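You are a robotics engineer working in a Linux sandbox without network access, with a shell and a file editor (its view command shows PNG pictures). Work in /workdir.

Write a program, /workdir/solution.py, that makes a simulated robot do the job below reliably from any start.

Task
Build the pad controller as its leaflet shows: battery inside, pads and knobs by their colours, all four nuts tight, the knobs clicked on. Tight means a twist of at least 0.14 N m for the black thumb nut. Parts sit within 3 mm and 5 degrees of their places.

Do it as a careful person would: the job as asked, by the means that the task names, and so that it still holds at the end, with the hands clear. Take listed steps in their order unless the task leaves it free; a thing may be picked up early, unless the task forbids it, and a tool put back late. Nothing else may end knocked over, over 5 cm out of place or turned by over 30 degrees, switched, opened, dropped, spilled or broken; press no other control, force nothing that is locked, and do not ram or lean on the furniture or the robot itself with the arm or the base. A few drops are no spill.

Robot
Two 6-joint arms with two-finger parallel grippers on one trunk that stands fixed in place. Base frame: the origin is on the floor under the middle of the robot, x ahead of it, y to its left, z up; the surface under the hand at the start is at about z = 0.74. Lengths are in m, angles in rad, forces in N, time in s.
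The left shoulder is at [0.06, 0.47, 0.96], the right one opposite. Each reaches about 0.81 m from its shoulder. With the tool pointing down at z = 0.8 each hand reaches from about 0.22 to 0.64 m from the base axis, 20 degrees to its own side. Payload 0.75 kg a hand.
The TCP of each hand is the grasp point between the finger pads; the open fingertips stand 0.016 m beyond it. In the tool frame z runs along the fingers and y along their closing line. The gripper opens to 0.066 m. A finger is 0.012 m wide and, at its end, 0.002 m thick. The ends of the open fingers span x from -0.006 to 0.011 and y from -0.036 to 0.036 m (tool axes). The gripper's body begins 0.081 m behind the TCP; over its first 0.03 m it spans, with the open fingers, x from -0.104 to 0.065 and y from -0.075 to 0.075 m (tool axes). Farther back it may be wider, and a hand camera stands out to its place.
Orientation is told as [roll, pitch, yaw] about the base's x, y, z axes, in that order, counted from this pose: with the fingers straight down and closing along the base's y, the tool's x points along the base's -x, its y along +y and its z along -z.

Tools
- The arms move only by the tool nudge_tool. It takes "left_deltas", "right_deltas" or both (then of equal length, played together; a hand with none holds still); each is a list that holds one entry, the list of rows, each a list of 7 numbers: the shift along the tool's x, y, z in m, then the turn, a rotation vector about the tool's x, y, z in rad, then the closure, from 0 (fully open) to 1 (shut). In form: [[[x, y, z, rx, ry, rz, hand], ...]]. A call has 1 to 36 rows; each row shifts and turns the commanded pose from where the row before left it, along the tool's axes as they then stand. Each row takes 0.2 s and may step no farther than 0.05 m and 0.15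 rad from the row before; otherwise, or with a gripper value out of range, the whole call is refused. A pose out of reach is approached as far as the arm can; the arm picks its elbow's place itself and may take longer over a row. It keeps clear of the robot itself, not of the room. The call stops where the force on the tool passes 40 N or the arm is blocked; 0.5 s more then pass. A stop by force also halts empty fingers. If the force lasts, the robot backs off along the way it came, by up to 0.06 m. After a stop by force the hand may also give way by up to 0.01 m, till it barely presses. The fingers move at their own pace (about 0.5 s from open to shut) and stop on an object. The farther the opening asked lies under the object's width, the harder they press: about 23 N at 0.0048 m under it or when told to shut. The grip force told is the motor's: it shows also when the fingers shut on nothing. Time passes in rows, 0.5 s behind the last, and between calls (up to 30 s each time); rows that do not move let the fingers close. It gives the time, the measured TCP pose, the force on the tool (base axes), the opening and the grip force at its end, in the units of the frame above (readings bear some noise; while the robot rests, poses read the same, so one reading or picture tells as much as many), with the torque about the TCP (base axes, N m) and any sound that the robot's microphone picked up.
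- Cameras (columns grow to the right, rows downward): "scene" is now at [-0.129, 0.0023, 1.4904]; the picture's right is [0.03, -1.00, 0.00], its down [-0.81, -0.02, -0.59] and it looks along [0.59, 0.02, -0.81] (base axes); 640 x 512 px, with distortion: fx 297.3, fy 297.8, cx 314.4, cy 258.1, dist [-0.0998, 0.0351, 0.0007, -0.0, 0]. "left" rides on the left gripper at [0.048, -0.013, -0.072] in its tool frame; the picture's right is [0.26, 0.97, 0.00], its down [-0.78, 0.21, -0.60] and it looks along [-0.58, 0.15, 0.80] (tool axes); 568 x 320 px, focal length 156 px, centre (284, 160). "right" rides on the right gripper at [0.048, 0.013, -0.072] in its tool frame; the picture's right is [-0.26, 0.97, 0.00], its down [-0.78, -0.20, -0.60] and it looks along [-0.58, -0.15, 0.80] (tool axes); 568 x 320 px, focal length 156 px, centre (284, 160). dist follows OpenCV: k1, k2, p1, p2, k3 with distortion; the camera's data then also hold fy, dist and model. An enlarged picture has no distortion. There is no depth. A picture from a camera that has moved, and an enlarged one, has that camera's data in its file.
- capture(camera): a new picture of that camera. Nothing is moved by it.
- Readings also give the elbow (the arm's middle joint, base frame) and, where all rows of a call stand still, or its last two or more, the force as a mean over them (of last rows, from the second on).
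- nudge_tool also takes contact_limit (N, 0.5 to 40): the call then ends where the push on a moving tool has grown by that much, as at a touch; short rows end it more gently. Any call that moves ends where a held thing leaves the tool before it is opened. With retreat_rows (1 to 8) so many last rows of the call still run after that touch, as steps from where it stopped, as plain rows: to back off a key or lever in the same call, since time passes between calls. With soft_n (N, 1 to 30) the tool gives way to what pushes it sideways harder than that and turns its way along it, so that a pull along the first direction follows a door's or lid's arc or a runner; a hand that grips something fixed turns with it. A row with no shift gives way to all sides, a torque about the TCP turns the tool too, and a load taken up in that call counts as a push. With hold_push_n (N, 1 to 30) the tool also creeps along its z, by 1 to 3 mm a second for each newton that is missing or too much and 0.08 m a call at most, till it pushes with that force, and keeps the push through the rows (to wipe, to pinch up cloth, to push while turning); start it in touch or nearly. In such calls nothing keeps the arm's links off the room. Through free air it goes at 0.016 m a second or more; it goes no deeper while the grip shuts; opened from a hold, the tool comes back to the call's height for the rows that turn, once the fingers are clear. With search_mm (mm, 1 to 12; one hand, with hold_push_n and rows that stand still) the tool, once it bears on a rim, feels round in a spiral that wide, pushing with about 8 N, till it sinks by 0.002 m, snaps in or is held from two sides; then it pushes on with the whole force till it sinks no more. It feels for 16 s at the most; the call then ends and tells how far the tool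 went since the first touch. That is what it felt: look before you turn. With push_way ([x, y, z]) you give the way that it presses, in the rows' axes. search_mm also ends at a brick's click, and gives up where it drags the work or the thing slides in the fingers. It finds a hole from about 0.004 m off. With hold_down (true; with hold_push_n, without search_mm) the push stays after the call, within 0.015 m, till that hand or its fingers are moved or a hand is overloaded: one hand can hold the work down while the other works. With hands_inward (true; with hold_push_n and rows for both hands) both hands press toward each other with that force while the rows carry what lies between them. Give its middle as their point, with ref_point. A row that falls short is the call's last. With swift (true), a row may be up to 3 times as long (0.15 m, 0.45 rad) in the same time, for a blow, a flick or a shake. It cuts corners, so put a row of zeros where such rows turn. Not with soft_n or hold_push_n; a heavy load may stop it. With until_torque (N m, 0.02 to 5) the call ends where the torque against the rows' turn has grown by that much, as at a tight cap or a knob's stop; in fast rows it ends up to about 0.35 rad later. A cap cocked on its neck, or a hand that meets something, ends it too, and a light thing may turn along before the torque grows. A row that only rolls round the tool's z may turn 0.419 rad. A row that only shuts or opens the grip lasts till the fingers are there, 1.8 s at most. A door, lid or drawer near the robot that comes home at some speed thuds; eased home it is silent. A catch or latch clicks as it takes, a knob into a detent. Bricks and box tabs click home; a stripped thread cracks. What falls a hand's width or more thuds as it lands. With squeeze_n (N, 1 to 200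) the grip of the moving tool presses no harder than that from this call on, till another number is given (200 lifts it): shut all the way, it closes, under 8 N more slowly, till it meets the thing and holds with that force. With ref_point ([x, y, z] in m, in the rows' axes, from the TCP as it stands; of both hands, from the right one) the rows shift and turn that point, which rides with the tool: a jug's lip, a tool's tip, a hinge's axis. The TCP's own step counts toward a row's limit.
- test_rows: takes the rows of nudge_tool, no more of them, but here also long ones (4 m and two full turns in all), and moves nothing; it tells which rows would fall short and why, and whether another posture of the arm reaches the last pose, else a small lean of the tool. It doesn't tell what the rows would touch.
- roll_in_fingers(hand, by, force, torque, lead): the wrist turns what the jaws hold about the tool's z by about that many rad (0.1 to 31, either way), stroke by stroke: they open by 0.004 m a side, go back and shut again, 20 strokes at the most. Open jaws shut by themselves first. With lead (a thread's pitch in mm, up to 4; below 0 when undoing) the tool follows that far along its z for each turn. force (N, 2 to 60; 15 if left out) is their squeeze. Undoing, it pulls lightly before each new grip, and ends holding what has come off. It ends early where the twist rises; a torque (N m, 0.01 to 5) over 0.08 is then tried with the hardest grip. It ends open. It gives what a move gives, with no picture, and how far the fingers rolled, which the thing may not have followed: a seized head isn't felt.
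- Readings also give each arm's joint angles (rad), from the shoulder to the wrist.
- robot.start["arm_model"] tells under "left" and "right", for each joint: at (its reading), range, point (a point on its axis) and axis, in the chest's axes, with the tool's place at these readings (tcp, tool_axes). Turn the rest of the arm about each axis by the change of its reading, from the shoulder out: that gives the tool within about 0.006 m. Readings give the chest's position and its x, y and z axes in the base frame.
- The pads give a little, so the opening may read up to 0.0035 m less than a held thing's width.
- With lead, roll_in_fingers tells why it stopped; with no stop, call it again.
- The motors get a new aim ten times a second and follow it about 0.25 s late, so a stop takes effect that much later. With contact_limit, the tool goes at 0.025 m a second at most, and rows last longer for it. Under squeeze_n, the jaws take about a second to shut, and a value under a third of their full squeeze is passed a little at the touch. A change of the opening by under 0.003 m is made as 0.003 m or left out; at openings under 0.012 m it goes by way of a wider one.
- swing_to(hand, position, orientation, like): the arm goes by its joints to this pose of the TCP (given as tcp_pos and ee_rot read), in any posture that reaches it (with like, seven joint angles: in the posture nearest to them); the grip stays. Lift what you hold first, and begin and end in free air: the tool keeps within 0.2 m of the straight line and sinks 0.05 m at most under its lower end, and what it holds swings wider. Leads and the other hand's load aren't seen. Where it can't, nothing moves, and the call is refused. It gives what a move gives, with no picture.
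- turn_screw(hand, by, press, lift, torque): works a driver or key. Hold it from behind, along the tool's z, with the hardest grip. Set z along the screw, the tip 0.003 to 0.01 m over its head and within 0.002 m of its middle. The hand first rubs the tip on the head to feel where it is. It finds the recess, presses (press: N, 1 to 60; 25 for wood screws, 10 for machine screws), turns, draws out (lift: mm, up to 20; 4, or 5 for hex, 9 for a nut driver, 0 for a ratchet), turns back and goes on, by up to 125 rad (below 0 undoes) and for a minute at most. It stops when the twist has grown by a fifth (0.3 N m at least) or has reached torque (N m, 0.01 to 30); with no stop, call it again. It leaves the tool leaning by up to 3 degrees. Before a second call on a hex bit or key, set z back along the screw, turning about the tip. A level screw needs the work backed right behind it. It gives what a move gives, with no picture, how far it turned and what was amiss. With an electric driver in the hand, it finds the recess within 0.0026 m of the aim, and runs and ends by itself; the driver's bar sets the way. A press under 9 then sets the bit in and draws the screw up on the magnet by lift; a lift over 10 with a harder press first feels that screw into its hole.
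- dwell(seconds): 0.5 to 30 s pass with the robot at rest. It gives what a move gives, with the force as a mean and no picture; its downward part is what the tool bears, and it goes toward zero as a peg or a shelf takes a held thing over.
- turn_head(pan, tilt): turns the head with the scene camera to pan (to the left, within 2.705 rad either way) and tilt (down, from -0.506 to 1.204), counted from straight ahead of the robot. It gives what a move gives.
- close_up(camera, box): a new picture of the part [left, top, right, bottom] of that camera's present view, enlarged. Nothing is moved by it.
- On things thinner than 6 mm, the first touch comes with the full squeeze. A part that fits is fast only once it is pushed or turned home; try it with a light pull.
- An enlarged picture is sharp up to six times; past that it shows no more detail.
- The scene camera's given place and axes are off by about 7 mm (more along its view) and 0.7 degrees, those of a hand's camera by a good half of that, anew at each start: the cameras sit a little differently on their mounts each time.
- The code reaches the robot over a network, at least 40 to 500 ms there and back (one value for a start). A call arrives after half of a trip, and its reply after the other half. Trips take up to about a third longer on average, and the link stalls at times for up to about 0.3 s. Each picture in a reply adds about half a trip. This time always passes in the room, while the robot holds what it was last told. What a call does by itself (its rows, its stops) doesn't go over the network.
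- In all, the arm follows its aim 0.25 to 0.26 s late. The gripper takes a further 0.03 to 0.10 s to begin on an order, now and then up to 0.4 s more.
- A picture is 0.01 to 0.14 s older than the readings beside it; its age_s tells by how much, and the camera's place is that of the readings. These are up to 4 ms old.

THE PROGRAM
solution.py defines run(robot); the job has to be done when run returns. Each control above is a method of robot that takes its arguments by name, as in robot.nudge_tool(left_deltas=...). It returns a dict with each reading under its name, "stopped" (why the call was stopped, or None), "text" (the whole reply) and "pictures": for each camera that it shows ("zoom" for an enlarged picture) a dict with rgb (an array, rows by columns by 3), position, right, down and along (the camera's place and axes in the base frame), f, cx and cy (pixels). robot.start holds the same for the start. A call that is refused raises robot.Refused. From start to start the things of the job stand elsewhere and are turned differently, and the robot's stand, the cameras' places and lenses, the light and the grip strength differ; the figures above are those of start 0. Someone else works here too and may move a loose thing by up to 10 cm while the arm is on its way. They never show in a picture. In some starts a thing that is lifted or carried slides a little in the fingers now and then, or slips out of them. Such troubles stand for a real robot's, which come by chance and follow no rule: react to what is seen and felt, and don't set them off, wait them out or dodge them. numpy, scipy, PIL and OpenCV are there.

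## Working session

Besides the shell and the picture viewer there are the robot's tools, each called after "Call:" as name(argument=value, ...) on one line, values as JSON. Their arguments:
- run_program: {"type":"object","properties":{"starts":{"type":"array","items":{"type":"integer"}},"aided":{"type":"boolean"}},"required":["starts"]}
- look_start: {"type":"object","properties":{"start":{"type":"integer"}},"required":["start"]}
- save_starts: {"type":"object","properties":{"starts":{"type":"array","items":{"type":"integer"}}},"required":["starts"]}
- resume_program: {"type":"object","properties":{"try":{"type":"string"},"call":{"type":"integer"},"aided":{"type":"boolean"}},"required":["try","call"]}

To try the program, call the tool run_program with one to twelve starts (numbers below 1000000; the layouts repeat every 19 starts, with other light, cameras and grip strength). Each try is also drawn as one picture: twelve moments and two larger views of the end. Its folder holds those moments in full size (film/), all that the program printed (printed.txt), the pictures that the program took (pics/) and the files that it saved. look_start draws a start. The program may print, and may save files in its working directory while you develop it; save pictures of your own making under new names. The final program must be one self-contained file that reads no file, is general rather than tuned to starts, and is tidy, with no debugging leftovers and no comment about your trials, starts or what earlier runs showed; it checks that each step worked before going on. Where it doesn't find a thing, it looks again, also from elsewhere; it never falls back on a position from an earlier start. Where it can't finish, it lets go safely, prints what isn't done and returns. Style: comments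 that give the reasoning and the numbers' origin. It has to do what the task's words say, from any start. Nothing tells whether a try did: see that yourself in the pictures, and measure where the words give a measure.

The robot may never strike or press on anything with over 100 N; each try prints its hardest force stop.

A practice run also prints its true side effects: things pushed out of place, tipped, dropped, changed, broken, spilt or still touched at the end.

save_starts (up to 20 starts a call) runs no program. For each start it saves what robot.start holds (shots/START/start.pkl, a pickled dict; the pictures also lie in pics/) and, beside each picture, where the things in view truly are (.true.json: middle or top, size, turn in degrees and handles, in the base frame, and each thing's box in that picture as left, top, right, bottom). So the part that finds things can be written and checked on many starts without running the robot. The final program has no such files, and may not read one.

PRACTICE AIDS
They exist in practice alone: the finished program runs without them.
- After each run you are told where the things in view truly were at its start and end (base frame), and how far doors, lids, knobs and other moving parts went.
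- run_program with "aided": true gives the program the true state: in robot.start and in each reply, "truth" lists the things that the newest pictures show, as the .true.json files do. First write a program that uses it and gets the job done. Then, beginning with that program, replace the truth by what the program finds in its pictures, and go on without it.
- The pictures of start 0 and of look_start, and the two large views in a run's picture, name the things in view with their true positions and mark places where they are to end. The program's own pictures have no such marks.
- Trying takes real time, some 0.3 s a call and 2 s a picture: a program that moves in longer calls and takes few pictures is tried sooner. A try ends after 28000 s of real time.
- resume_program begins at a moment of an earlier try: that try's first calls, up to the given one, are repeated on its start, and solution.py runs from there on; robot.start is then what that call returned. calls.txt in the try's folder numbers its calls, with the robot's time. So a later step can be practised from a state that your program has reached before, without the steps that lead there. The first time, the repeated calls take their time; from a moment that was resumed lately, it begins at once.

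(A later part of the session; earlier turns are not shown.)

```bash
cd /workdir && sed -n 690,800p runs/037_start122/trace.txt | cut -c1-220
```

```text
 708    862     lower left (392.5 172.9 51.0 y98.6 t10.4) = 3.10 F[-2.4  1.4  8.8] tool(393.8 172.1 54.1 y98.4 t10.6) [3 calls] 
 710    864   fingers_to 30.80 = None gap 30.4 tool(393.6 171.6 54.0 y98.1 t10.6)  
 712    867   fingers_to 66.00 = None gap 65.9 tool(394.1 171.1 93.8 y98.0 t10.8)  
 713    867     fit#193 sight s0.79 L1243 d[-0.5 -0.4  0.6 -0.2 -0.1 -0.3]
 713    867   sight left case(359.8 108.3 0.8 y98.4 t0.1) = None (360.2 107.8 0.5 y98.1 t0.2) true-est [-2.1 -1.7 -1.1] y98.0 t0  
 714    867     fit#194 is_seated s0.96 L109 d[-0.6  0.   0.2 -0.3  0.1  0.5]
 714    867   is_seated left green pad(394.8 166.9 33.7 y98.2 t0.5) (394.1 167.1 30.4 y98.1 t0.2) = True (394.1 166.6 30.5 y98.6 t0.2) true-est [-1.  -2.6 -1. ] y-81.0 t0  
 714    867 > look_round 
 715    873   > survey 
 719    873       fit#198 find_large s0.80 L2440 d[ 0.1  0.1 -0.1  0.   0.  -0. ]
 719    873       fit#198 find_large s0.80 L2440 d[-0. -0. -0.  0.  0.  0.]
 720    873       fit#199 find_large s0.79 L1790 d[ 0.4 -0.3 -0.   0.1 -0.   0. ]
 720    873       fit#199 find_large s0.78 L1800 d[ 0.  -0.  -0.1  0.   0.   0. ]
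 721    873       fit#200 inspect s0.92 L107 d[ 0.2 -0.3  0.8  1.   1.4  1.9]
 721    873       fit#200 inspect s0.94 L98 d[ 0.4 -0.   0.2  0.9  0.1  0.3]
 721    873       fit#200 inspect s0.80 L98 d[ 0.5 -0.1  0.  -0.6 -0.1  0.1]
 721    873       fit#200 inspect s0.99 L98 d[ 0.3  0.  -0.1 -0.7 -0.3  0.2]
 721    873       fit#200 inspect s1.00 L98 d[ 0.7 -0.3  0.3  0.8  0.9  0.2]
 721    873       fit#200 inspect s0.99 L121 d[-0.2 -0.3  0.8 -0.4 -0.9 -0.5]
 721    873       fit#200 inspect s0.99 L91 d[ 0.2  0.7 -0.2  1.4 -0.8  0.1]
 721    873       fit#200 inspect s0.73 L98 d[-0.7  0.4  0.3 -0.6  0.8  0.1]
 721    873   survey  = None case(360.5 108.2 0.4 y98.2 t0.1); plate(623.4 -310.1 18.2 y-79.1 t0.1); nut(458.0 -198.8 0.0 y0.0 t0.1); nut(458.5 -148.4 0.0 y0.0 t0.1); nut(407.6 -140.8 0.0 y0.0 t0.0); orange knob(325.4 -1
 721    873 STEP 10 slot plate [0. 0.]
 721    873 next_move plate(623.4 -310.1 18.2 y-79.1 t0.1) (360.4 108.2 37.3 y98.2 t0.1) True = move right c3.1 lean20 at[-16.6 -20.   -1. ] gy180 ->(360.4 108.2 37.3 y98.2 t0.1) True   
 723    883   fit#201 sight s0.70 L1576 d[-0.2  0.6  0.8  0.  -0.1 -0.1]
 723    883 sight right case(360.5 108.2 0.4 y98.2 t0.1) = None (360.0 107.9 0.8 y98.1 t0.1) true-est [-2.  -1.9 -1.4] y98.0 t0  
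 723    883 > pick plate(623.4 -310.1 18.2 y-79.1 t0.1) move right c3.1 lean20 at[-16.6 -20.   -1. ] gy180 ->(360.4 108.2 37.3 y98.2 t0.1)
 726    892     fit#202 sight s0.98 L1769 d[ 0.7  0.5  0.2 -0.1 -0.  -0.1]
 726    892   sight right plate(623.4 -310.1 18.2 y-79.1 t0.1) = None (624.0 -310.7 18.4 y-79.3 t0.1) true-est [-0.  -0.3 -0.4] y-79.0 t0  
 728    895   settle (599.6 -289.0 47.0 y100.8 t20.0) 1.80 = 0.46  [2 calls] 
 729    896   settle (599.6 -289.0 35.0 y100.8 t20.0) 1.20 = 0.84   
 731    897   fingers_to 0 = None gap 14.3 tool(599.5 -289.7 30.2 y100.8 t20.0)  
 733    898     fit#203 sight_load s0.90 L925 d[-0.3  0.1 -0.3  0.1 -0.   0.1]
 733    898   sight_load right = None held tip-in-part [-15.8 -20.1  -1.5] up-in-tool [19.9 -0.3] gap 14.3 true-est [-0.5 -0.2  0.4] y-79.0 t0  
 733    898 > mount right slot plate [0. 0.] (0.0 -0.0 -703.1 y0.0 t0.0)
 736    908     fit#204 check_unmoved s0.91 L148 d[-0.5 -0.   3.1  0.2  0.2  0.1]
 736    908   check_unmoved right case(360.0 107.9 0.8 y98.1 t0.1) = None   
 737    908     fit#205 sight_load s0.94 L925 d[-0.  -0.1  0.   0.   0.1 -0.1]
 737    908   sight_load right = None held tip-in-part [-15.8 -20.1  -1.6] up-in-tool [20.  -0.2] gap 14.3 true-est [-1.4 -2.8 -2.4] y99.0 t1  
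 737    908   > seat right slot plate [0. 0.] (383.4 85.9 49.7 y-81.9 t20.1)
 740    911     settle (383.4 85.9 67.0 y-81.9 t20.1) 0.80 arr(4, 3) = 0.55  [3 calls] 
 744    914     lower right (383.4 85.9 58.0 y-81.9 t20.1) = 2.38 F[-4.3 -8.2  3.9] tool(382.3 86.5 60.4 y-81.8 t20.4) [4 calls] 
 746    917   fingers_to 20.70 = None gap 21.4 tool(380.8 88.0 60.1 y-81.6 t20.6)  
 748    919   fingers_to 66.00 = None gap 65.9 tool(382.9 90.8 108.6 y-81.6 t21.3)  
 749    919     fit#206 is_seated s0.92 L1942 d[ 1.1 -0.6  4.3 -3.2  0.1  0.4]
 749    919   is_seated right plate(358.8 108.4 48.5 y98.2 t0.4) (360.0 107.9 37.7 y98.1 t0.1) = False (360.4 109.1 42.0 y98.5 t3.2) true-est [-0.3 -3.1 -1. ] y99.0 t3  
 749    919 by_way_of plate(360.4 109.1 42.0 y98.5 t3.2) (360.0 107.9 37.7 y98.1 t0.1) True = move right c13.2 lean-28 at[-16.1 -20.   -0.4] gy0 ->(575.0 -65.0 0.0 y30.0 t0.0)   
 749    919 next_move plate(360.4 109.1 42.0 y98.5 t3.2) (360.0 107.9 37.7 y98.1 t0.1) True = move left c9.4 lean0 at[-18.  -20.   -2.7] gy180 ->(360.0 107.9 37.7 y98.1 t0.1) True   
 752    931   fit#207 sight s0.85 L245 d[ 0.5 -1.6 -1.5 -0.  -0.   0.1]
 752    931 sight left case(360.0 107.9 0.8 y98.1 t0.1) = None (361.6 108.7 -1.1 y98.2 t0.1) true-est [-1.6 -2.7  0.5] y99.0 t0  
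 752    931 > pick plate(360.4 109.1 42.0 y98.5 t3.2) move left c9.4 lean0 at[-18.  -20.   -2.7] gy180 ->(360.0 107.9 37.7 y98.1 t0.1)
 754    933     fit#208 sight s0.94 L1336 d[ 0.4 -0.9 -0.6 -0.5 -0.2  0.1]
 754    933   sight left plate(360.4 109.1 42.0 y98.5 t3.2) = None (361.2 109.6 41.5 y98.6 t3.6) true-est [-1.2 -3.6 -0.5] y99.0 t3  
 757    936   settle (383.4 90.6 71.9 y-81.4 t3.6) 1.80 = 1.19  [3 calls] 
 759    938   settle (383.4 90.6 59.9 y-81.4 t3.6) 1.20 = 0.67  [2 calls] 
 763    941   fingers_to 0 = None gap 0.0 tool(380.4 84.9 60.1 y-81.9 t3.8)  
 763    941   TROUBLE pick the fingers closed to 0 mm on the plate
 763    941 > let_go 
 765    944   fingers_to 66.00 = None gap 65.9 tool(380.1 84.7 100.5 y-81.9 t3.8)  
 765    944   > look_round 
 766    948     > survey 
 770    948         fit#212 find_large s0.81 L2278 d[-4.6 -4.8 -3.3  3.5  0.1  2.7]
 770    948         fit#212 find_large s0.81 L2278 d[ 0.  0.  0. -0.  0. -0.]
 771    948         fit#213 inspect s0.19 L51 d[-0.1 -0.3 -0.2  0.   0.  -1. ]
 771    948         fit#213 inspect s0.33 L74 d[ 2.3 -0.4 -0.4  0.   0.3  2.5]
 771    948         fit#213 inspect s0.68 L85 d[-2.6 -3.7  2.9 -0.6  0.2  2.5]
 771    948         fit#213 inspect s0.86 L81 d[-3.2 -2.5  1.4 -0.1  0.  -0.2]
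 771    948         fit#213 inspect s0.61 L73 d[2.9 0.1 0.7 0.  0.4 3.6]
 771    948         fit#213 inspect s0.64 L78 d[ 2.1 -2.   1.4  0.1  0.1  2.6]
 771    948         fit#213 inspect s1.00 L86 d[ 3.3 -1.7  2.8 -0.1 -0.5  2.7]
 771    948         fit#213 inspect s0.97 L70 d[-1.4 -2.5  1.8 -0.7 -0.2  2.5]
 771    948     survey  = None case(361.6 108.7 -1.1 y98.2 t0.1); plate(366.9 105.8 38.5 y101.3 t0.1); nut(457.9 -198.8 0.0 y0.0 t0.1); nut(407.7 -140.8 -0.0 y0.0 t0.0); nut(458.4 -148.3 0.0 y0.0 t0.0); orange knob(342.5
 771    948 STEP 2 slot red pad [-54.   2.]
 773    955   fit#214 sight s0.14 L256 d[-7.9 -1.7  0.1  0.  -0.   3.2]
 773    955 TROUBLE sight the case is not where it was
 773    955 > let_go 
 775    957   fingers_to 66.00 = None gap 65.9 tool(378.0 38.8 135.0 y-53.7 t0.2)  
 775    957   > look_round 
 776    961     > survey 
 780    961         fit#218 find_large s0.82 L2278 d[-0.1  0.2  0.2 -0.  -0.   0. ]
 780    961         fit#218 find_large s0.82 L2274 d[-0.  -0.  -0.1 -0.   0.   0. ]
 781    961         fit#219 find_large s0.24 L2064 d[ -9.7 -11.9   6.2   0.1  -0.1   3. ]
 781    961         fit#219 find_large s0.22 L2032 d[-0.2 -2.   2.3 -1.9  0.4 -0. ]
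 782    961         fit#220 find_large s0.08 L1848 d[ 22.7 -13.9  -0.4  -0.   -0.   -1.3]
 782    961         fit#220 find_large s0.08 L1840 d[-0.1  0.2 -0.1 -0.  -0.1  0. ]
 783    961         fit#221 find_large s0.15 L1806 d[  4.8 -10.7   0.1   0.   -0.1  -0.4]
 783    961         fit#221 find_large s0.15 L1831 d[-1.   0.3 -0.2  0.2 -0.5 -0.3]
 784    961         fit#222 find_large s0.17 L1803 d[  5.1 -16.8  -0.   -0.3   0.1   1.1]
 784    961         fit#222 find_large s0.18 L1794 d[-1.7 -1.1 -1.6  2.6 -0.4  0. ]
 785    961         fit#223 find_large s0.13 L1791 d[-4.  -2.7 -1.4 -0.1 -0.4  3. ]
 785    961         fit#223 find_large s0.12 L1786 d[-0.5 -0.1 -1.  -0.1 -0.3 -0.2]
 786    961         fit#224 find_large s0.14 L1820 d[-13.   13.4   3.6   0.1  -0.2   4.7]
 786    961         fit#224 find_large s0.13 L1821 d[ 0.7  0.7 -1.1  0.2 -0.  -0.8]
 787    961         fit#225 find_large s0.12 L1857 d[21.4 -2.4  1.  -0.   0.2 -1.2]
 787    961         fit#225 find_large s0.11 L1858 d[-0.2  0.4 -0.5  0.   0.2  0.5]
 787    961     survey  = None case(361.6 108.7 -1.1 y98.2 t0.1); plate(366.9 105.8 38.5 y101.3 t0.1); nut(457.9 -198.8 0.0 y0.0 t0.1); nut(407.7 -140.8 -0.0 y0.0 t0.0); nut(458.4 -148.3 0.0 y0.0 t0.0); orange knob(342.5
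 787    961     > hunt case
 791    973         fit#227 find_large s0.15 L2073 d[ 8.   1.1 -2.3  0.2  0.2 -3.8]
 791    973         fit#227 find_large s0.14 L2068 d[-2.1  1.4 -0.3  1.2 -0.6 -1.3]
 792    973         fit#228 find_large s0.12 L2000 d[ 6.3 -5.3 -1.2 -0.3 -0.   2.4]
 792    973         fit#228 find_large s0.14 L2004 d[-1.1 -2.5 -1.9 -0.5 -0.5 -0.6]
 793    973         fit#229 find_large s0.19 L1804 d[-11.9  -6.9  -3.4  -0.1  -0.3   6. ]
 793    973         fit#229 find_large s0.15 L1789 d[ 0.8  0.7  0.8 -0.4 -0.1  0.3]
 794    973         fit#230 find_large s0.10 L1816 d[12.4 -1.5 -0.4  0.2  0.  -1.2]
 794    973         fit#230 find_large s0.13 L1816 d[-0.9 -3.6 -0.9  0.7  0.1 -0.8]
 795    973         fit#231 find_large s0.22 L2048 d[12.8 18.3  6.6 -0.4 -0.1  5.3]
 795    973         fit#231 find_large s0.25 L2035 d[-0.1  0.2  1.1 -1.7  0.3 -0.2]
 796    973         fit#232 find_large s0.20 L2103 d[-17.1  -7.8  -1.3   0.3  -0.1   5.3]
 796    973         fit#232 find_large s0.19 L2096 d[-2.4  0.1  0.2  0.9  0.1 -0. ]
 800    984         fit#234 find_large s0.06 L1818 d[16.1 -5.9 -0.1 -0.  -0.   2. ]
 800    984         fit#234 find_large s0.07 L1791 d[ 1.8  1.8 -1.9 -0.7  0.4  0.9]
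```

```bash
cd /workdir && for k in plate board; do echo $k; grep -l "is_seated .* $k(" runs/0[23]*_start*/trace.txt | wc -l; grep -H "is_seated [a-z]* $k(.* = False" runs/0[123]*_start*/trace.txt | sed 's/runs.//; s/.trace.txt//' | cut -c1-230; done
```

```text
plate
61
015_start0: 472    574     is_seated right plate(372.1 -13.9 51.0 y-179.8 t0.3) (371.4 -14.5 37.7 y-179.8 t0.2) = False (373.7 -13.2 51.4 y-180.0 t0.1) true-est [-2.7  9.2 -0.4] y-180.0 t0  
022_start2: 595    952     is_seated right plate(355.6 -16.4 51.0 y90.6 t0.3) (359.7 -14.6 38.8 y90.6 t0.3) = False (355.4 -16.6 51.3 y90.5 t0.2) true-est [-5.4  3.6 -0.3] y90.0 t0  
030_start65: 586    692   is_seated right plate(393.4 1.8 47.2 y90.5 t0.7) (393.6 0.8 37.1 y90.4 t0.3) = False (394.1 1.4 44.5 y90.5 t0.2) true-est [ -1.1 -10.4   0.5] y91.0 t0  
037_start122: 749    919   is_seated right plate(358.8 108.4 48.5 y98.2 t0.4) (360.0 107.9 37.7 y98.1 t0.1) = False (360.4 109.1 42.0 y98.5 t3.2) true-est [-0.3 -3.1 -1. ] y99.0 t3  
board
65
```

```bash
cd /workdir && for s in 123 124; do cat runs/037_start$s/printed.txt | cut -c1-160 | head -20; grep -n -i "SHOVE\|trouble\|tow_case\|stop" runs/037_start$s/trace.txt | cut -c1-200 | head -30; done
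```

```text
shoved at 12
Trouble: the case is not where it was.
Trouble: the left arm stopped in row 2 (left hand): the force on the tool passed its limit at 44 N (the readings are from after the stop).
Trouble: the left arm stopped in row 1 (left hand): the force on the tool passed its limit at 50 N (the readings are from after the stop).
Trouble: the left arm stopped in row 1 (left hand): the force on the tool passed its limit at 46 N (the readings are from after the stop).
The pad controller is built.
calls 1538 pics 351 real 2878 cpu 61
672: 696    930 SHOVE 12
692: 720    969   TROUBLE sight the case is not where it was
1387:1425   1852   !! nudge_tool stopped in row 2 (left hand): the force on the tool passed its limit at 44 N (the readings are from after the stop); the commanded pose is now the measured one {}
1388:1425   1852   TROUBLE settle the left arm stopped in row 2 (left hand): the force on the tool passed its limit at 44 N (the readings are from after the stop)
1418:1437   1868   !! nudge_tool stopped in row 1 (left hand): the force on the tool passed its limit at 50 N (the readings are from after the stop); the commanded pose is now the measured one {}
1419:1437   1868   TROUBLE settle the left arm stopped in row 1 (left hand): the force on the tool passed its limit at 50 N (the readings are from after the stop)
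1449:1452   1888   !! nudge_tool stopped in row 1 (left hand): the force on the tool passed its limit at 46 N (the readings are from after the stop); the commanded pose is now the measured one {}
1450:1452   1888   TROUBLE settle the left arm stopped in row 1 (left hand): the force on the tool passed its limit at 46 N (the readings are from after the stop)
shoved at 6
Trouble: the case is not where it was.
Trouble: the left arm stopped in row 3 (left hand): the force on the tool passed its limit at 49 N (the readings are from after the stop).
Trouble: the left arm stopped in row 2 (left hand): the force on the tool passed its limit at 46 N (the readings are from after the stop).
Trouble: the left arm stopped in row 1 (left hand): the force on the tool passed its limit at 54 N (the readings are from after the stop).
Trouble: the left arm stopped in row 2 (left hand): the force on the tool passed its limit at 48 N (the readings are from after the stop).
Trouble: the left arm stopped in row 2 (left hand): the force on the tool passed its limit at 43 N (the readings are from after the stop).
Trouble: the left arm stopped in row 2 (left hand): the force on the tool passed its limit at 59 N (the readings are from after the stop).
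The pad controller is built.
calls 1629 pics 383 real 2921 cpu 72
374: 397    514 SHOVE 6
396: 423    557   TROUBLE sight the case is not where it was
1020:1069   1278 > tow_case 
1026:1073   1290       !! nudge_tool stopped in row 3 (left hand): the force on the tool passed its limit at 49 N (the readings are from after the stop); the commanded pose is now the measured one {}
1027:1073   1290       TROUBLE settle the left arm stopped in row 3 (left hand): the force on the tool passed its limit at 49 N (the readings are from after the stop)
1047:1081   1296 > tow_case 
1053:1085   1307       !! nudge_tool stopped in row 2 (left hand): the force on the tool passed its limit at 46 N (the readings are from after the stop); the commanded pose is now the measured one {}
1054:1085   1307       TROUBLE settle the left arm stopped in row 2 (left hand): the force on the tool passed its limit at 46 N (the readings are from after the stop)
1249:1256   1510   !! nudge_tool stopped in row 1 (left hand): the force on the tool passed its limit at 54 N (the readings are from after the stop); the commanded pose is now the measured one {}
1250:1256   1510   TROUBLE settle the left arm stopped in row 1 (left hand): the force on the tool passed its limit at 54 N (the readings are from after the stop)
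1276:1268   1525   !! nudge_tool stopped in row 2 (left hand): the force on the tool passed its limit at 48 N (the readings are from after the stop); the commanded pose is now the measured one {}
1277:1268   1525   TROUBLE settle the left arm stopped in row 2 (left hand): the force on the tool passed its limit at 48 N (the readings are from after the stop)
1303:1279   1540   !! nudge_tool stopped in row 2 (left hand): the force on the tool passed its limit at 43 N (the readings are from after the stop); the commanded pose is now the measured one {}
1304:1279   1540   TROUBLE settle the left arm stopped in row 2 (left hand): the force on the tool passed its limit at 43 N (the readings are from after the stop)
1331:1292   1556   !! nudge_tool stopped in row 2 (left hand): the force on the tool passed its limit at 59 N (the readings are from after the stop); the commanded pose is now the measured one {}
1332:1292   1556   TROUBLE settle the left arm stopped in row 2 (left hand): the force on the tool passed its limit at 59 N (the readings are from after the stop)
```

```bash
cd /workdir && cat dev/src/30_parts.py | head -110
```

```text
# ---------------------------------------------------------------------------------------------
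# The kit. Sizes (mm) were measured on enlarged pictures. Each part's origin is the middle of its
# underside; seen from the case's orange stripe, x runs to the right and y to the back.
# ---------------------------------------------------------------------------------------------

STUDS = [(-86, -58), (86, 58), (86, -58), (-86, 58)]  # crosswise, the order to tighten them in
SWITCHES = [(x, y) for y in (2, -42) for x in (-54, -18, 18, 54)]
SHAFTS = [(x, 45) for x in (-58, -29, 0, 29, 58)]
# The leaflet's view from above, in the order of the two lists before.
PAD_COLOURS = ['red', 'yellow', 'green', 'blue', 'blue', 'red', 'yellow', 'green']
KNOB_COLOURS = ['orange', 'black', 'purple', 'black', 'orange']
FEET, FLOOR_TOP, BAY_TOP, POST_TOP, WALL_TOP, STUD_TOP = 3.4, 7.1, 16.1, 28.0, 36.9, 51.2
BOARD_THICKNESS, PLATE_THICKNESS = 1.6, 2.0
BOARD_TOP, PLATE_TOP = POST_TOP + BOARD_THICKNESS, WALL_TOP + PLATE_THICKNESS
PAD_TOP, SHAFT_TOP = BOARD_TOP + 15, BOARD_TOP + 19.6
STAND_TOP = TABLE + 18 * MM  # the plate is laid out on a stand


def pin_shape(length, colour, spacing):
    """A stud or a pot's shaft, with the origin at its bevelled top."""
    shape = Shape(spacing).prism(circle(5.6), -length, -1.5, colour, show='side top', crease=0)
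    return shape.prism(circle(5.6), -1.5, 0, colour, circle(3.6), show='top', crease=0)


def case_shape():
    shape = Shape(2.5)
    shape.prism(rectangle(200, 144), FEET, WALL_TOP, 'black', rounding=0.5, crease=0.8, solid=False)
    shape.brink(rectangle(194.4, 138.4), WALL_TOP, UP, 'black', hole=True, beyond='black', crease=1)
    for side in (-1, 1):
        shape.prism(rectangle(200, 2.8, 0, side * 70.6), FEET, WALL_TOP)
        shape.prism(rectangle(2.8, 144, side * 98.6, 0), FEET, WALL_TOP)
    shape.prism(rectangle(196, 140), FEET, FLOOR_TOP)
    stripe = rectangle(120, 5.9, 0, 19.85)
    shape.printed(np.insert(stripe, 1, -72.1, 1), np.array([0, -1.0, 0]), 'orange', 'black')
    shape.spacing = 1.2
    shape.printed(level(rectangle(11.8, 24.2, -17.1), FLOOR_TOP), UP, 'gold', 'black')
    for side in (-1, 1):
        for outline in (rectangle(3, 34.4, side * 26.75), rectangle(13.25, 3, side * 18.6, 15.7),
                        rectangle(13.25, 3, side * 18.6, -15.7)):
            shape.prism(outline, FLOOR_TOP, BAY_TOP, 'grey', show='top', beyond='black', crease=1)
    for x, y in STUDS:
        shape.prism(circle(13.8, x, y), FEET, POST_TOP, 'black', show='top', beyond='black')
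        shape.add(pin_shape(STUD_TOP - WALL_TOP, 'white', 1.2), pose(at=np.array([x, y, STUD_TOP]) * MM))
    return shape


def board_shape():
    top = BOARD_THICKNESS
    shape = Shape(2.5).prism(rectangle(190, 134), 0, top, 'resist', crease=0.2)
    for x, y in STUDS:
        shape.hole(circle(7, x, y), 0, top, 'resist')
    for x, y in SWITCHES:
        body = rectangle(17.4, 17.4, x, y)
        shape.printed(level(rectangle(29.8, 29.8, x, y), top), UP, 'white', 'resist')
        shape.prism(body, top, top + 2.5, 'white', beyond='gold', crease=0)
        shape.prism(body, top + 2.5, top + 5.8, 'white', rectangle(13.2, 13.2, x, y), show='top',
                    beyond='gold', crease=0.3)
    for x, y in SHAFTS:
        shape.prism(rectangle(12.3, 12.3, x, y), top, top + 6, 'steel', show='top', beyond='resist')
        shape.add(pin_shape(13.6, 'steel', 2.5), pose(at=np.array([x, y, SHAFT_TOP - POST_TOP]) * MM))
    return shape


def plate_shape():
    top = PLATE_THICKNESS
    shape = Shape(2.5).prism(rectangle(200, 144), 0, top, 'white', solid=False)
    for outline in ([circle(7.1, *at) for at in STUDS] + [circle(8.05, *at) for at in SHAFTS]
                    + [rectangle(29, 29, *at) for at in SWITCHES]):
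        shape.hole(outline, 0, top, 'white')
    for depth, y in ((55.5, 44.25), (15, -20), (15.5, -64.25)):
        shape.prism(rectangle(200, depth, 0, y), 0, top)
    for width, x in ((31.5, -84.25), (7, -36), (7, 0), (7, 36), (31.5, 84.25)):
        shape.prism(rectangle(width, 73, x, -20), 0, top)
    return shape


def battery_shape():
    shape = Shape(1.2).prism(rectangle(44.7, 26.1, 1.65), 0, 17, 'navy', rounding=1.5, crease=0.1)
    shape.edges[shape.edges[:, 0] < -12 * MM, 12:15] = tone(COLOURS['gold'])
    shape.edge(np.array([-12, -11.5, 16]), np.array([-12, 11.5, 16]), UP, np.array([1, 0, 0]), 'gold', PRINTED, 'navy')
    return shape


def pad_shape(colour):
    shape = Shape(1).prism(rectangle(25.8, 25.8), 0, 15, colour, rounding=1.5, crease=0.2)
    return shape.printed(level(rectangle(19, 19)[::-1], 0), -UP, 'black', 'grey')


def nut_shape():
    shape = Shape(1).prism(circle(20.7), 4, 15, 'black', rounding=0.5, crease=0.8)
    shape.prism(circle(12.6), 0, 4, 'black', show='side foot')
    for z, face, turn in ((15, UP, 1), (0, -UP, -1)):
        shape.printed(level(circle(6.6)[::turn], z), face, 'black', 'grey')
    return shape


def knob_shape(colour):
    crease = 0.8 if colour == 'black' else 0.2
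    shape = Shape(1).prism(circle(15), 0, 9.5, colour, rounding=0.6, crease=0.1)
    for bore in (6.1, 6.4):  # twice, for it alone tells which way up a knob is
        shape.printed(level(circle(bore)[::-1], 0), -UP, 'black', 'grey')
    return shape.prism(circle(14.7), 8.5, 17, colour, rounding=1, show='top side', crease=crease)


class Kind:
    """`turns` is how many turns about its own z leave a part as it was (12 stands for round)."""

    def __init__(self, name, colour, shape, size, turns=1):
```

```bash
cd /workdir && sed -n '1368,1389p;1408,1420p;1440,1451p;1470,1490p' runs/037_start123/trace.txt | grep -v "fit#.*inspect" | cut -c1-200
```

```text
1404   1817 > click slot black knob [29. 45.]
1407   1830     fit#314 sight s0.95 L1247 d[ 0.9  1.5  0.9  0.2  0.  -0.1]
1407   1830   sight left case(440.3 13.2 1.0 y113.2 t0.1) = None (438.6 13.4 0.9 y113.1 t0.2) true-est [-5.7 -8.4 -1.5] y113.0 t0  
1408   1830     fit#315 gauge s0.94 L102 d[ 0.6  0.4 -1.7  0.3 -1.1 -0. ]
1408   1830   gauge left slot black knob [29. 45.] black knob(387.5 22.1 41.5 y113.2 t0.1) = -0.83  [2 calls] 
1409   1832   fingers_to 0 = None gap 0.0 tool(388.5 22.2 100.9 y-56.1 t0.2)  
1412   1836   settle (387.7 19.4 79.6 y-56.3 t0.0) 1.20 = 0.59  [3 calls] 
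1416   1839   lower left (387.7 19.4 64.6 y-56.3 t0.0) = 9.96 F[-1.3  3.7  8.3] tool(387.6 18.9 74.6 y-56.2 t0.1) [4 calls] 
1416   1839   touch left (387.7 19.4 72.6 y-56.3 t0.0) = 1.96  [8 calls] 
1417   1841   push 10 arr(6,) = None F[ 0.7  0.6 10.8] tool(387.7 18.6 74.4 y-56.2 t0.4)  
1418   1842   !! nudge_tool None {'heard': 'snap'}
1418   1842   push 16 arr(6,) = None F[ 0.8 -1.5 12.9] tool(387.6 19.0 73.6 y-56.3 t0.2)  
1421   1846   fingers_to 66.00 = None gap 65.9 tool(388.3 18.1 117.6 y-56.1 t0.6)  
1421   1846 STEP 19 slot orange knob [58. 45.]
1421   1846 by_way_of orange knob(446.5 132.3 -0.0 y0.0 t0.0) (374.5 49.2 40.4 y113.1 t0.2) True = move left c38.5 lean-20 at[1.4 0.  5.2] gy0 ->(380.0 160.0 0.0 y-120.0 t0.0)   
1421   1846 next_move orange knob(446.5 132.3 -0.0 y0.0 t0.0) (374.5 49.2 40.4 y113.1 t0.2) True = move left c39.6 lean0 at[0.  0.  3.5] gy0 ->(374.5 49.2 40.4 y173.1 t0.2) True   
1421   1846 > pick orange knob(446.5 132.3 -0.0 y0.0 t0.0) move left c39.6 lean0 at[0.  0.  3.5] gy0 ->(374.5 49.2 40.4 y173.1 t0.2)
1423   1849     fit#316 sight s0.95 L84 d[-1.2  0.7  1.3 -0.1 -0.3 -0. ]
1423   1849   sight left orange knob(446.5 132.3 -0.0 y-60.0 t0.0) = None (446.7 133.5 0.5 y-60.0 t0.0) true-est [-5.7 -7.5 -1. ] y-47.0 t0  
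1425   1852   !! nudge_tool stopped in row 2 (left hand): the force on the tool passed its limit at 44 N (the readings are from after the stop); the commanded pose is now the measured one {}
1425   1852   TROUBLE settle the left arm stopped in row 2 (left hand): the force on the tool passed its limit at 44 N (the readings are from after the stop)
1425   1852 > let_go 
1433   1858     survey  = None case(437.3 12.2 1.7 y113.0 t0.1); orange knob(446.5 132.3 -0.0 y-0.0 t0.0) [5 calls] [1.3 cpu]
1433   1858 STEP 19 slot orange knob [58. 45.]
1433   1858 by_way_of orange knob(446.5 132.3 -0.0 y-0.0 t0.0) (373.3 47.9 41.2 y113.0 t0.1) True = move left c38.9 lean-10 at[0.7 0.  4.4] gy0 ->(380.0 160.0 0.0 y-120.0 t0.0)   
1433   1858 next_move orange knob(446.5 132.3 -0.0 y-0.0 t0.0) (373.3 47.9 41.2 y113.0 t0.1) True = move left c38.9 lean-10 at[0.7 0.  4.4] gy0 ->(380.0 160.0 0.0 y-120.0 t0.0) False   
1433   1858 > pick orange knob(446.5 132.3 -0.0 y-0.0 t0.0) move left c38.9 lean-10 at[0.7 0.  4.4] gy0 ->(380.0 160.0 0.0 y-120.0 t0.0)
1435   1865     fit#322 sight s0.96 L87 d[-1.   0.4  1.6 -0.1 -0.3 -0. ]
1435   1865   sight left orange knob(446.5 132.3 -0.0 y-60.0 t0.0) = None (446.7 133.1 0.7 y-60.0 t0.1) true-est [-5.7 -7.1 -1.2] y-47.0 t0  
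1437   1868   !! nudge_tool stopped in row 1 (left hand): the force on the tool passed its limit at 50 N (the readings are from after the stop); the commanded pose is now the measured one {}
1437   1868   TROUBLE settle the left arm stopped in row 1 (left hand): the force on the tool passed its limit at 50 N (the readings are from after the stop)
1437   1868 > let_go 
1445   1874     survey  = None case(437.4 12.0 1.6 y113.0 t0.0); orange knob(446.5 132.3 -0.0 y0.0 t0.0) [5 calls] [1.4 cpu]
1445   1874 STEP 19 slot orange knob [58. 45.]
1445   1874 by_way_of orange knob(446.5 132.3 -0.0 y0.0 t0.0) (373.4 47.9 41.1 y113.0 t0.0) True = move left c38.2 lean-20 at[1.4 0.  5.2] gy0 ->(380.0 160.0 0.0 y-120.0 t0.0)   
1445   1874 next_move orange knob(446.5 132.3 -0.0 y0.0 t0.0) (373.4 47.9 41.1 y113.0 t0.0) True = move left c38.2 lean-20 at[1.4 0.  5.2] gy0 ->(380.0 160.0 0.0 y-120.0 t0.0) False   
1445   1874 > pick orange knob(446.5 132.3 -0.0 y0.0 t0.0) move left c38.2 lean-20 at[1.4 0.  5.2] gy0 ->(380.0 160.0 0.0 y-120.0 t0.0)
1447   1881     fit#328 sight s0.95 L92 d[-1.3  0.4  1.4 -0.1 -0.3 -0. ]
1447   1881   sight left orange knob(446.5 132.3 -0.0 y-60.0 t0.0) = None (446.4 133.4 0.7 y-60.0 t0.1) true-est [-5.4 -7.4 -1.2] y-47.0 t0  
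1452   1888   !! nudge_tool stopped in row 1 (left hand): the force on the tool passed its limit at 46 N (the readings are from after the stop); the commanded pose is now the measured one {}
1452   1888   TROUBLE settle the left arm stopped in row 1 (left hand): the force on the tool passed its limit at 46 N (the readings are from after the stop)
1452   1888 > let_go 
1460   1894     survey  = None case(439.6 8.5 1.7 y111.7 t0.1); orange knob(446.5 132.5 -0.0 y-0.0 t0.0) [5 calls] [1.3 cpu]
1460   1894 STEP 19 slot orange knob [58. 45.]
1460   1894 by_way_of orange knob(446.5 132.5 -0.0 y-0.0 t0.0) (376.4 45.7 41.2 y111.7 t0.1) True = move left c1.0 lean10 at[-0.7  0.   4.4] gy0 ->(400.0 160.0 0.0 y60.0 t0.0)   
1460   1894 next_move orange knob(446.5 132.5 -0.0 y-0.0 t0.0) (376.4 45.7 41.2 y111.7 t0.1) True = move left c1.0 lean10 at[-0.7  0.   4.4] gy0 ->(400.0 160.0 0.0 y60.0 t0.0) False   
1460   1894 > pick orange knob(446.5 132.5 -0.0 y-0.0 t0.0) move left c1.0 lean10 at[-0.7  0.   4.4] gy0 ->(400.0 160.0 0.0 y60.0 t0.0)
1462   1905     fit#334 sight s0.91 L58 d[-0.1 -0.3  0.4 -0.3  0.1  0. ]
1462   1905   sight left orange knob(446.5 132.5 -0.0 y120.0 t0.0) = None (446.8 132.5 0.2 y120.0 t0.0) true-est [-5.7 -6.5 -0.7] y-47.0 t0  
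1463   1906   settle (443.7 137.7 35.6 y120.0 t10.0) 1.80 = 0.48   
1467   1910   settle (443.7 137.7 23.6 y120.0 t10.0) 1.20 = 0.54  [4 calls] 
1470   1914   fingers_to 0 = None gap 13.9 tool(444.0 136.8 18.4 y120.2 t10.1)  
1472   1915     fit#335 sight_load s0.85 L54 d[ 0.3  0.2 -0.1 -0.  -0.   0.1]
1472   1915     fit#335 sight_load s0.86 L59 d[ 1.3  0.  -0.7 -0.8 -3.  -0.3]
1472   1915     fit#335 sight_load s0.86 L46 d[ 3.1  0.4 -1.4  0.3 -8.8  0.5]
1472   1915   sight_load left = None held tip-in-part [-1.9 -0.1  3.2] up-in-tool [10.1  0.2] gap 13.9 true-est [-5.9 -7.3 -0. ] y-47.0 t0  
1472   1915 > set_down left (400.0 160.0 0.0 y60.0 t0.0)
1474   1920     fit#336 sight_load s0.92 L54 d[-0.   0.1  0.1  0.1  0.2  0. ]
1474   1920   sight_load left = None held tip-in-part [-1.9 -0.2  3.2] up-in-tool [10.1  0.3] gap 13.9 true-est [-5.  -7.1 -0.1] y-107.0 t0  
1475   1921   settle (402.6 164.1 22.2 y60.2 t10.1) 2.00 = 1.81   
```

```bash
cd /workdir && sed -n '1017,1028p;1046,1055p;1073,1095p' runs/037_start124/trace.txt | grep -v "fit#.*inspect" | cut -c1-200;  sed -n '1238,1251p' runs/037_start124/trace.txt | grep -v "fit#.*inspect" | cut -c1-200
```

```text
1067   1275   nip right slot nut [ 86. -58.] nut(358.6 -86.4 41.4 y-68.6 t0.9) = 240.00  [14 calls] 
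1069   1278   fingers_to 66.00 = None gap 65.9 tool(359.2 -89.3 101.9 y-89.0 t0.3)  
1069   1278 STEP 14 slot nut [-86.  58.]
1069   1278 > tow_case 
1069   1278   > put_aside orange knob(396.0 134.6 -0.0 y0.0 t0.0) (370.0 125.0 1.7 y-68.1 t0.2) .
1069   1278     by_way_of orange knob(396.0 134.6 -0.0 y0.0 t0.0) (390.1 195.7 40.8 y-68.1 t0.2) False . = move left c39.8 lean-10 at[0.7 0.  4.4] gy0 ->(440.0 320.0 0.0 y-120.0 t0.0)   
1069   1278     > pick orange knob(396.0 134.6 -0.0 y0.0 t0.0) move left c39.8 lean-10 at[0.7 0.  4.4] gy0 ->(440.0 320.0 0.0 y-120.0 t0.0)
1072   1288         fit#250 sight s0.97 L83 d[-1.8 -0.5  1.3 -0.1  0.  -0. ]
1072   1288       sight left orange knob(396.0 134.6 -0.0 y-60.0 t0.0) = None (394.9 135.7 0.4 y-60.0 t0.0) true-est [  4.1 -11.7  -0.9] y69.0 t0  
1073   1290       !! nudge_tool stopped in row 3 (left hand): the force on the tool passed its limit at 49 N (the readings are from after the stop); the commanded pose is now the measured one {}
1073   1290       TROUBLE settle the left arm stopped in row 3 (left hand): the force on the tool passed its limit at 49 N (the readings are from after the stop)
1073   1290 > let_go 
1081   1296 STEP 14 slot nut [-86.  58.]
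1081   1296 > tow_case 
1081   1296   > put_aside orange knob(395.3 135.6 -0.0 y0.0 t0.0) (370.0 125.0 1.3 y-68.0 t0.1) .
1081   1296     by_way_of orange knob(395.3 135.6 -0.0 y0.0 t0.0) (390.0 195.6 40.8 y-68.0 t0.1) False . = move left c38.8 lean-20 at[1.4 0.  5.2] gy0 ->(440.0 320.0 0.0 y-120.0 t0.0)   
1081   1296     > pick orange knob(395.3 135.6 -0.0 y0.0 t0.0) move left c38.8 lean-20 at[1.4 0.  5.2] gy0 ->(440.0 320.0 0.0 y-120.0 t0.0)
1083   1304         fit#256 sight s0.96 L90 d[-0.6 -0.5  1.4  0.  -0.1  0. ]
1083   1304       sight left orange knob(395.3 135.6 -0.0 y-90.0 t0.0) = None (394.9 135.8 0.6 y-90.0 t0.0) true-est [  4.1 -11.8  -1.1] y69.0 t0  
1085   1307       !! nudge_tool stopped in row 2 (left hand): the force on the tool passed its limit at 46 N (the readings are from after the stop); the commanded pose is now the measured one {}
1085   1307       TROUBLE settle the left arm stopped in row 2 (left hand): the force on the tool passed its limit at 46 N (the readings are from after the stop)
1085   1307 > let_go 
1093   1315 STEP 14 slot nut [-86.  58.]
1093   1315 by_way_of nut(435.0 -135.7 -0.0 y0.0 t0.0) (404.0 114.4 40.8 y-68.6 t0.2) True = move right c1.8 lean20 at[-1.4  0.   6.7] gy0 ->(300.0 140.0 0.0 y-90.0 t0.0)   
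1093   1315 next_move nut(435.0 -135.7 -0.0 y0.0 t0.0) (404.0 114.4 40.8 y-68.6 t0.2) True = move right c1.8 lean20 at[-1.4  0.   6.7] gy0 ->(300.0 140.0 0.0 y-90.0 t0.0) False   
1093   1315 > pick nut(435.0 -135.7 -0.0 y0.0 t0.0) move right c1.8 lean20 at[-1.4  0.   6.7] gy0 ->(300.0 140.0 0.0 y-90.0 t0.0)
1095   1322     fit#262 sight s0.94 L70 d[-1.4  0.1  2.3  0.1  0.1 -0. ]
1095   1322   sight right nut(435.0 -135.7 -0.0 y-60.0 t0.0) = None (434.4 -134.8 0.7 y-60.0 t0.1) true-est [  3.6 -12.2  -1.2] y134.0 t0  
1096   1324   settle (438.3 -141.6 37.0 y-60.0 t20.0) 1.80 = 1.18   
1097   1324   settle (438.3 -141.6 25.0 y-60.0 t20.0) 1.20 = 0.39   
1100   1327   fingers_to 0 = None gap 19.5 tool(438.9 -141.3 20.1 y-60.1 t20.0)  
1102   1328     fit#263 sight_load s0.74 L68 d[-0.4 -0.   1.   0.3  0.6  0. ]
1102   1328     fit#263 sight_load s0.71 L66 d[-0.4 -0.   1.6 -0.3 -0.2  0. ]
1102   1328     fit#263 sight_load s0.71 L66 d[-0.4 -0.1  1.6 -0.5 -0.2 -0. ]
1102   1328   sight_load right = None held tip-in-part [-1.3  0.1  5.6] up-in-tool [19.9 -0. ] gap 19.5 true-est [  4.1 -12.7  -0.6] y135.0 t0  
1102   1328 > set_down right (300.0 140.0 0.0 y-90.0 t0.0)
1104   1333     fit#264 sight_load s0.69 L66 d[-0.2  0.1  1.   0.1 -0.   0. ]
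1104   1333     fit#264 sight_load s0.70 L67 d[-0.1  0.2  1.4 -0.2 -0.7  0.1]
1104   1333     fit#264 sight_load s0.71 L67 d[-0.2  0.3  1.1  1.1  0.1  0.3]
1104   1333   sight_load right = None held tip-in-part [-1.2  0.1  5.4] up-in-tool [19.8 -0. ] gap 19.5 true-est [  2.7 -13.5  -2.5] y104.0 t0  
1105   1334   settle (300.1 132.0 23.1 y-90.1 t19.8) 2.00 = 1.44   
1107   1336   lower right (300.1 132.0 19.1 y-90.1 t19.8) = 2.19 F[-4.5 -9.8  5.3] tool(301.6 132.9 21.3 y-90.3 t20.1) [2 calls] 
1109   1338   fingers_to 30.50 = None gap 30.4 tool(301.9 133.7 22.8 y-90.3 t20.1)  
1111   1341   fingers_to 66.00 = None gap 65.9 tool(302.0 134.3 63.5 y-90.5 t20.2)  
1112   1341     fit#265 sight s1.00 L70 d[-2.2  2.2  3.5  0.1  0.3 -0. ]
1252   1501   survey  = None case(381.7 13.1 1.2 y-68.6 t0.1); orange knob(313.8 -315.6 -0.0 y-0.0 t0.0); black knob(270.8 -159.1 -0.0 y-0.0 t0.1); black knob(319.4 -261.0 0.0 y-0.0 t0.0); purple knob
1252   1501 STEP 15 slot orange knob [-58.  45.]
1252   1501 by_way_of orange knob(395.2 135.8 -0.0 y-0.0 t0.1) (402.5 83.4 40.7 y-68.6 t0.1) True = move left c36.3 lean0 at[0.  0.  3.5] gy0 ->(380.0 180.0 0.0 y-60.0 t0.0)   
1252   1501 next_move orange knob(395.2 135.8 -0.0 y-0.0 t0.1) (402.5 83.4 40.7 y-68.6 t0.1) True = move left c36.3 lean0 at[0.  0.  3.5] gy0 ->(402.5 83.4 40.7 y51.4 t0.1) True   
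1252   1501 > pick orange knob(395.2 135.8 -0.0 y-0.0 t0.1) move left c36.3 lean0 at[0.  0.  3.5] gy0 ->(402.5 83.4 40.7 y51.4 t0.1)
1254   1508     fit#294 sight s0.96 L91 d[-0.1 -0.5  1.9 -0.1 -0.3 -0. ]
1254   1508   sight left orange knob(395.2 135.8 -0.0 y-60.0 t0.1) = None (395.0 135.3 0.6 y-60.0 t0.0) true-est [  4.  -11.3  -1.1] y69.0 t0  
1256   1510   !! nudge_tool stopped in row 1 (left hand): the force on the tool passed its limit at 54 N (the readings are from after the stop); the commanded pose is now the measured one {}
1256   1510   TROUBLE settle the left arm stopped in row 1 (left hand): the force on the tool passed its limit at 54 N (the readings are from after the stop)
1256   1510 > let_go 
```

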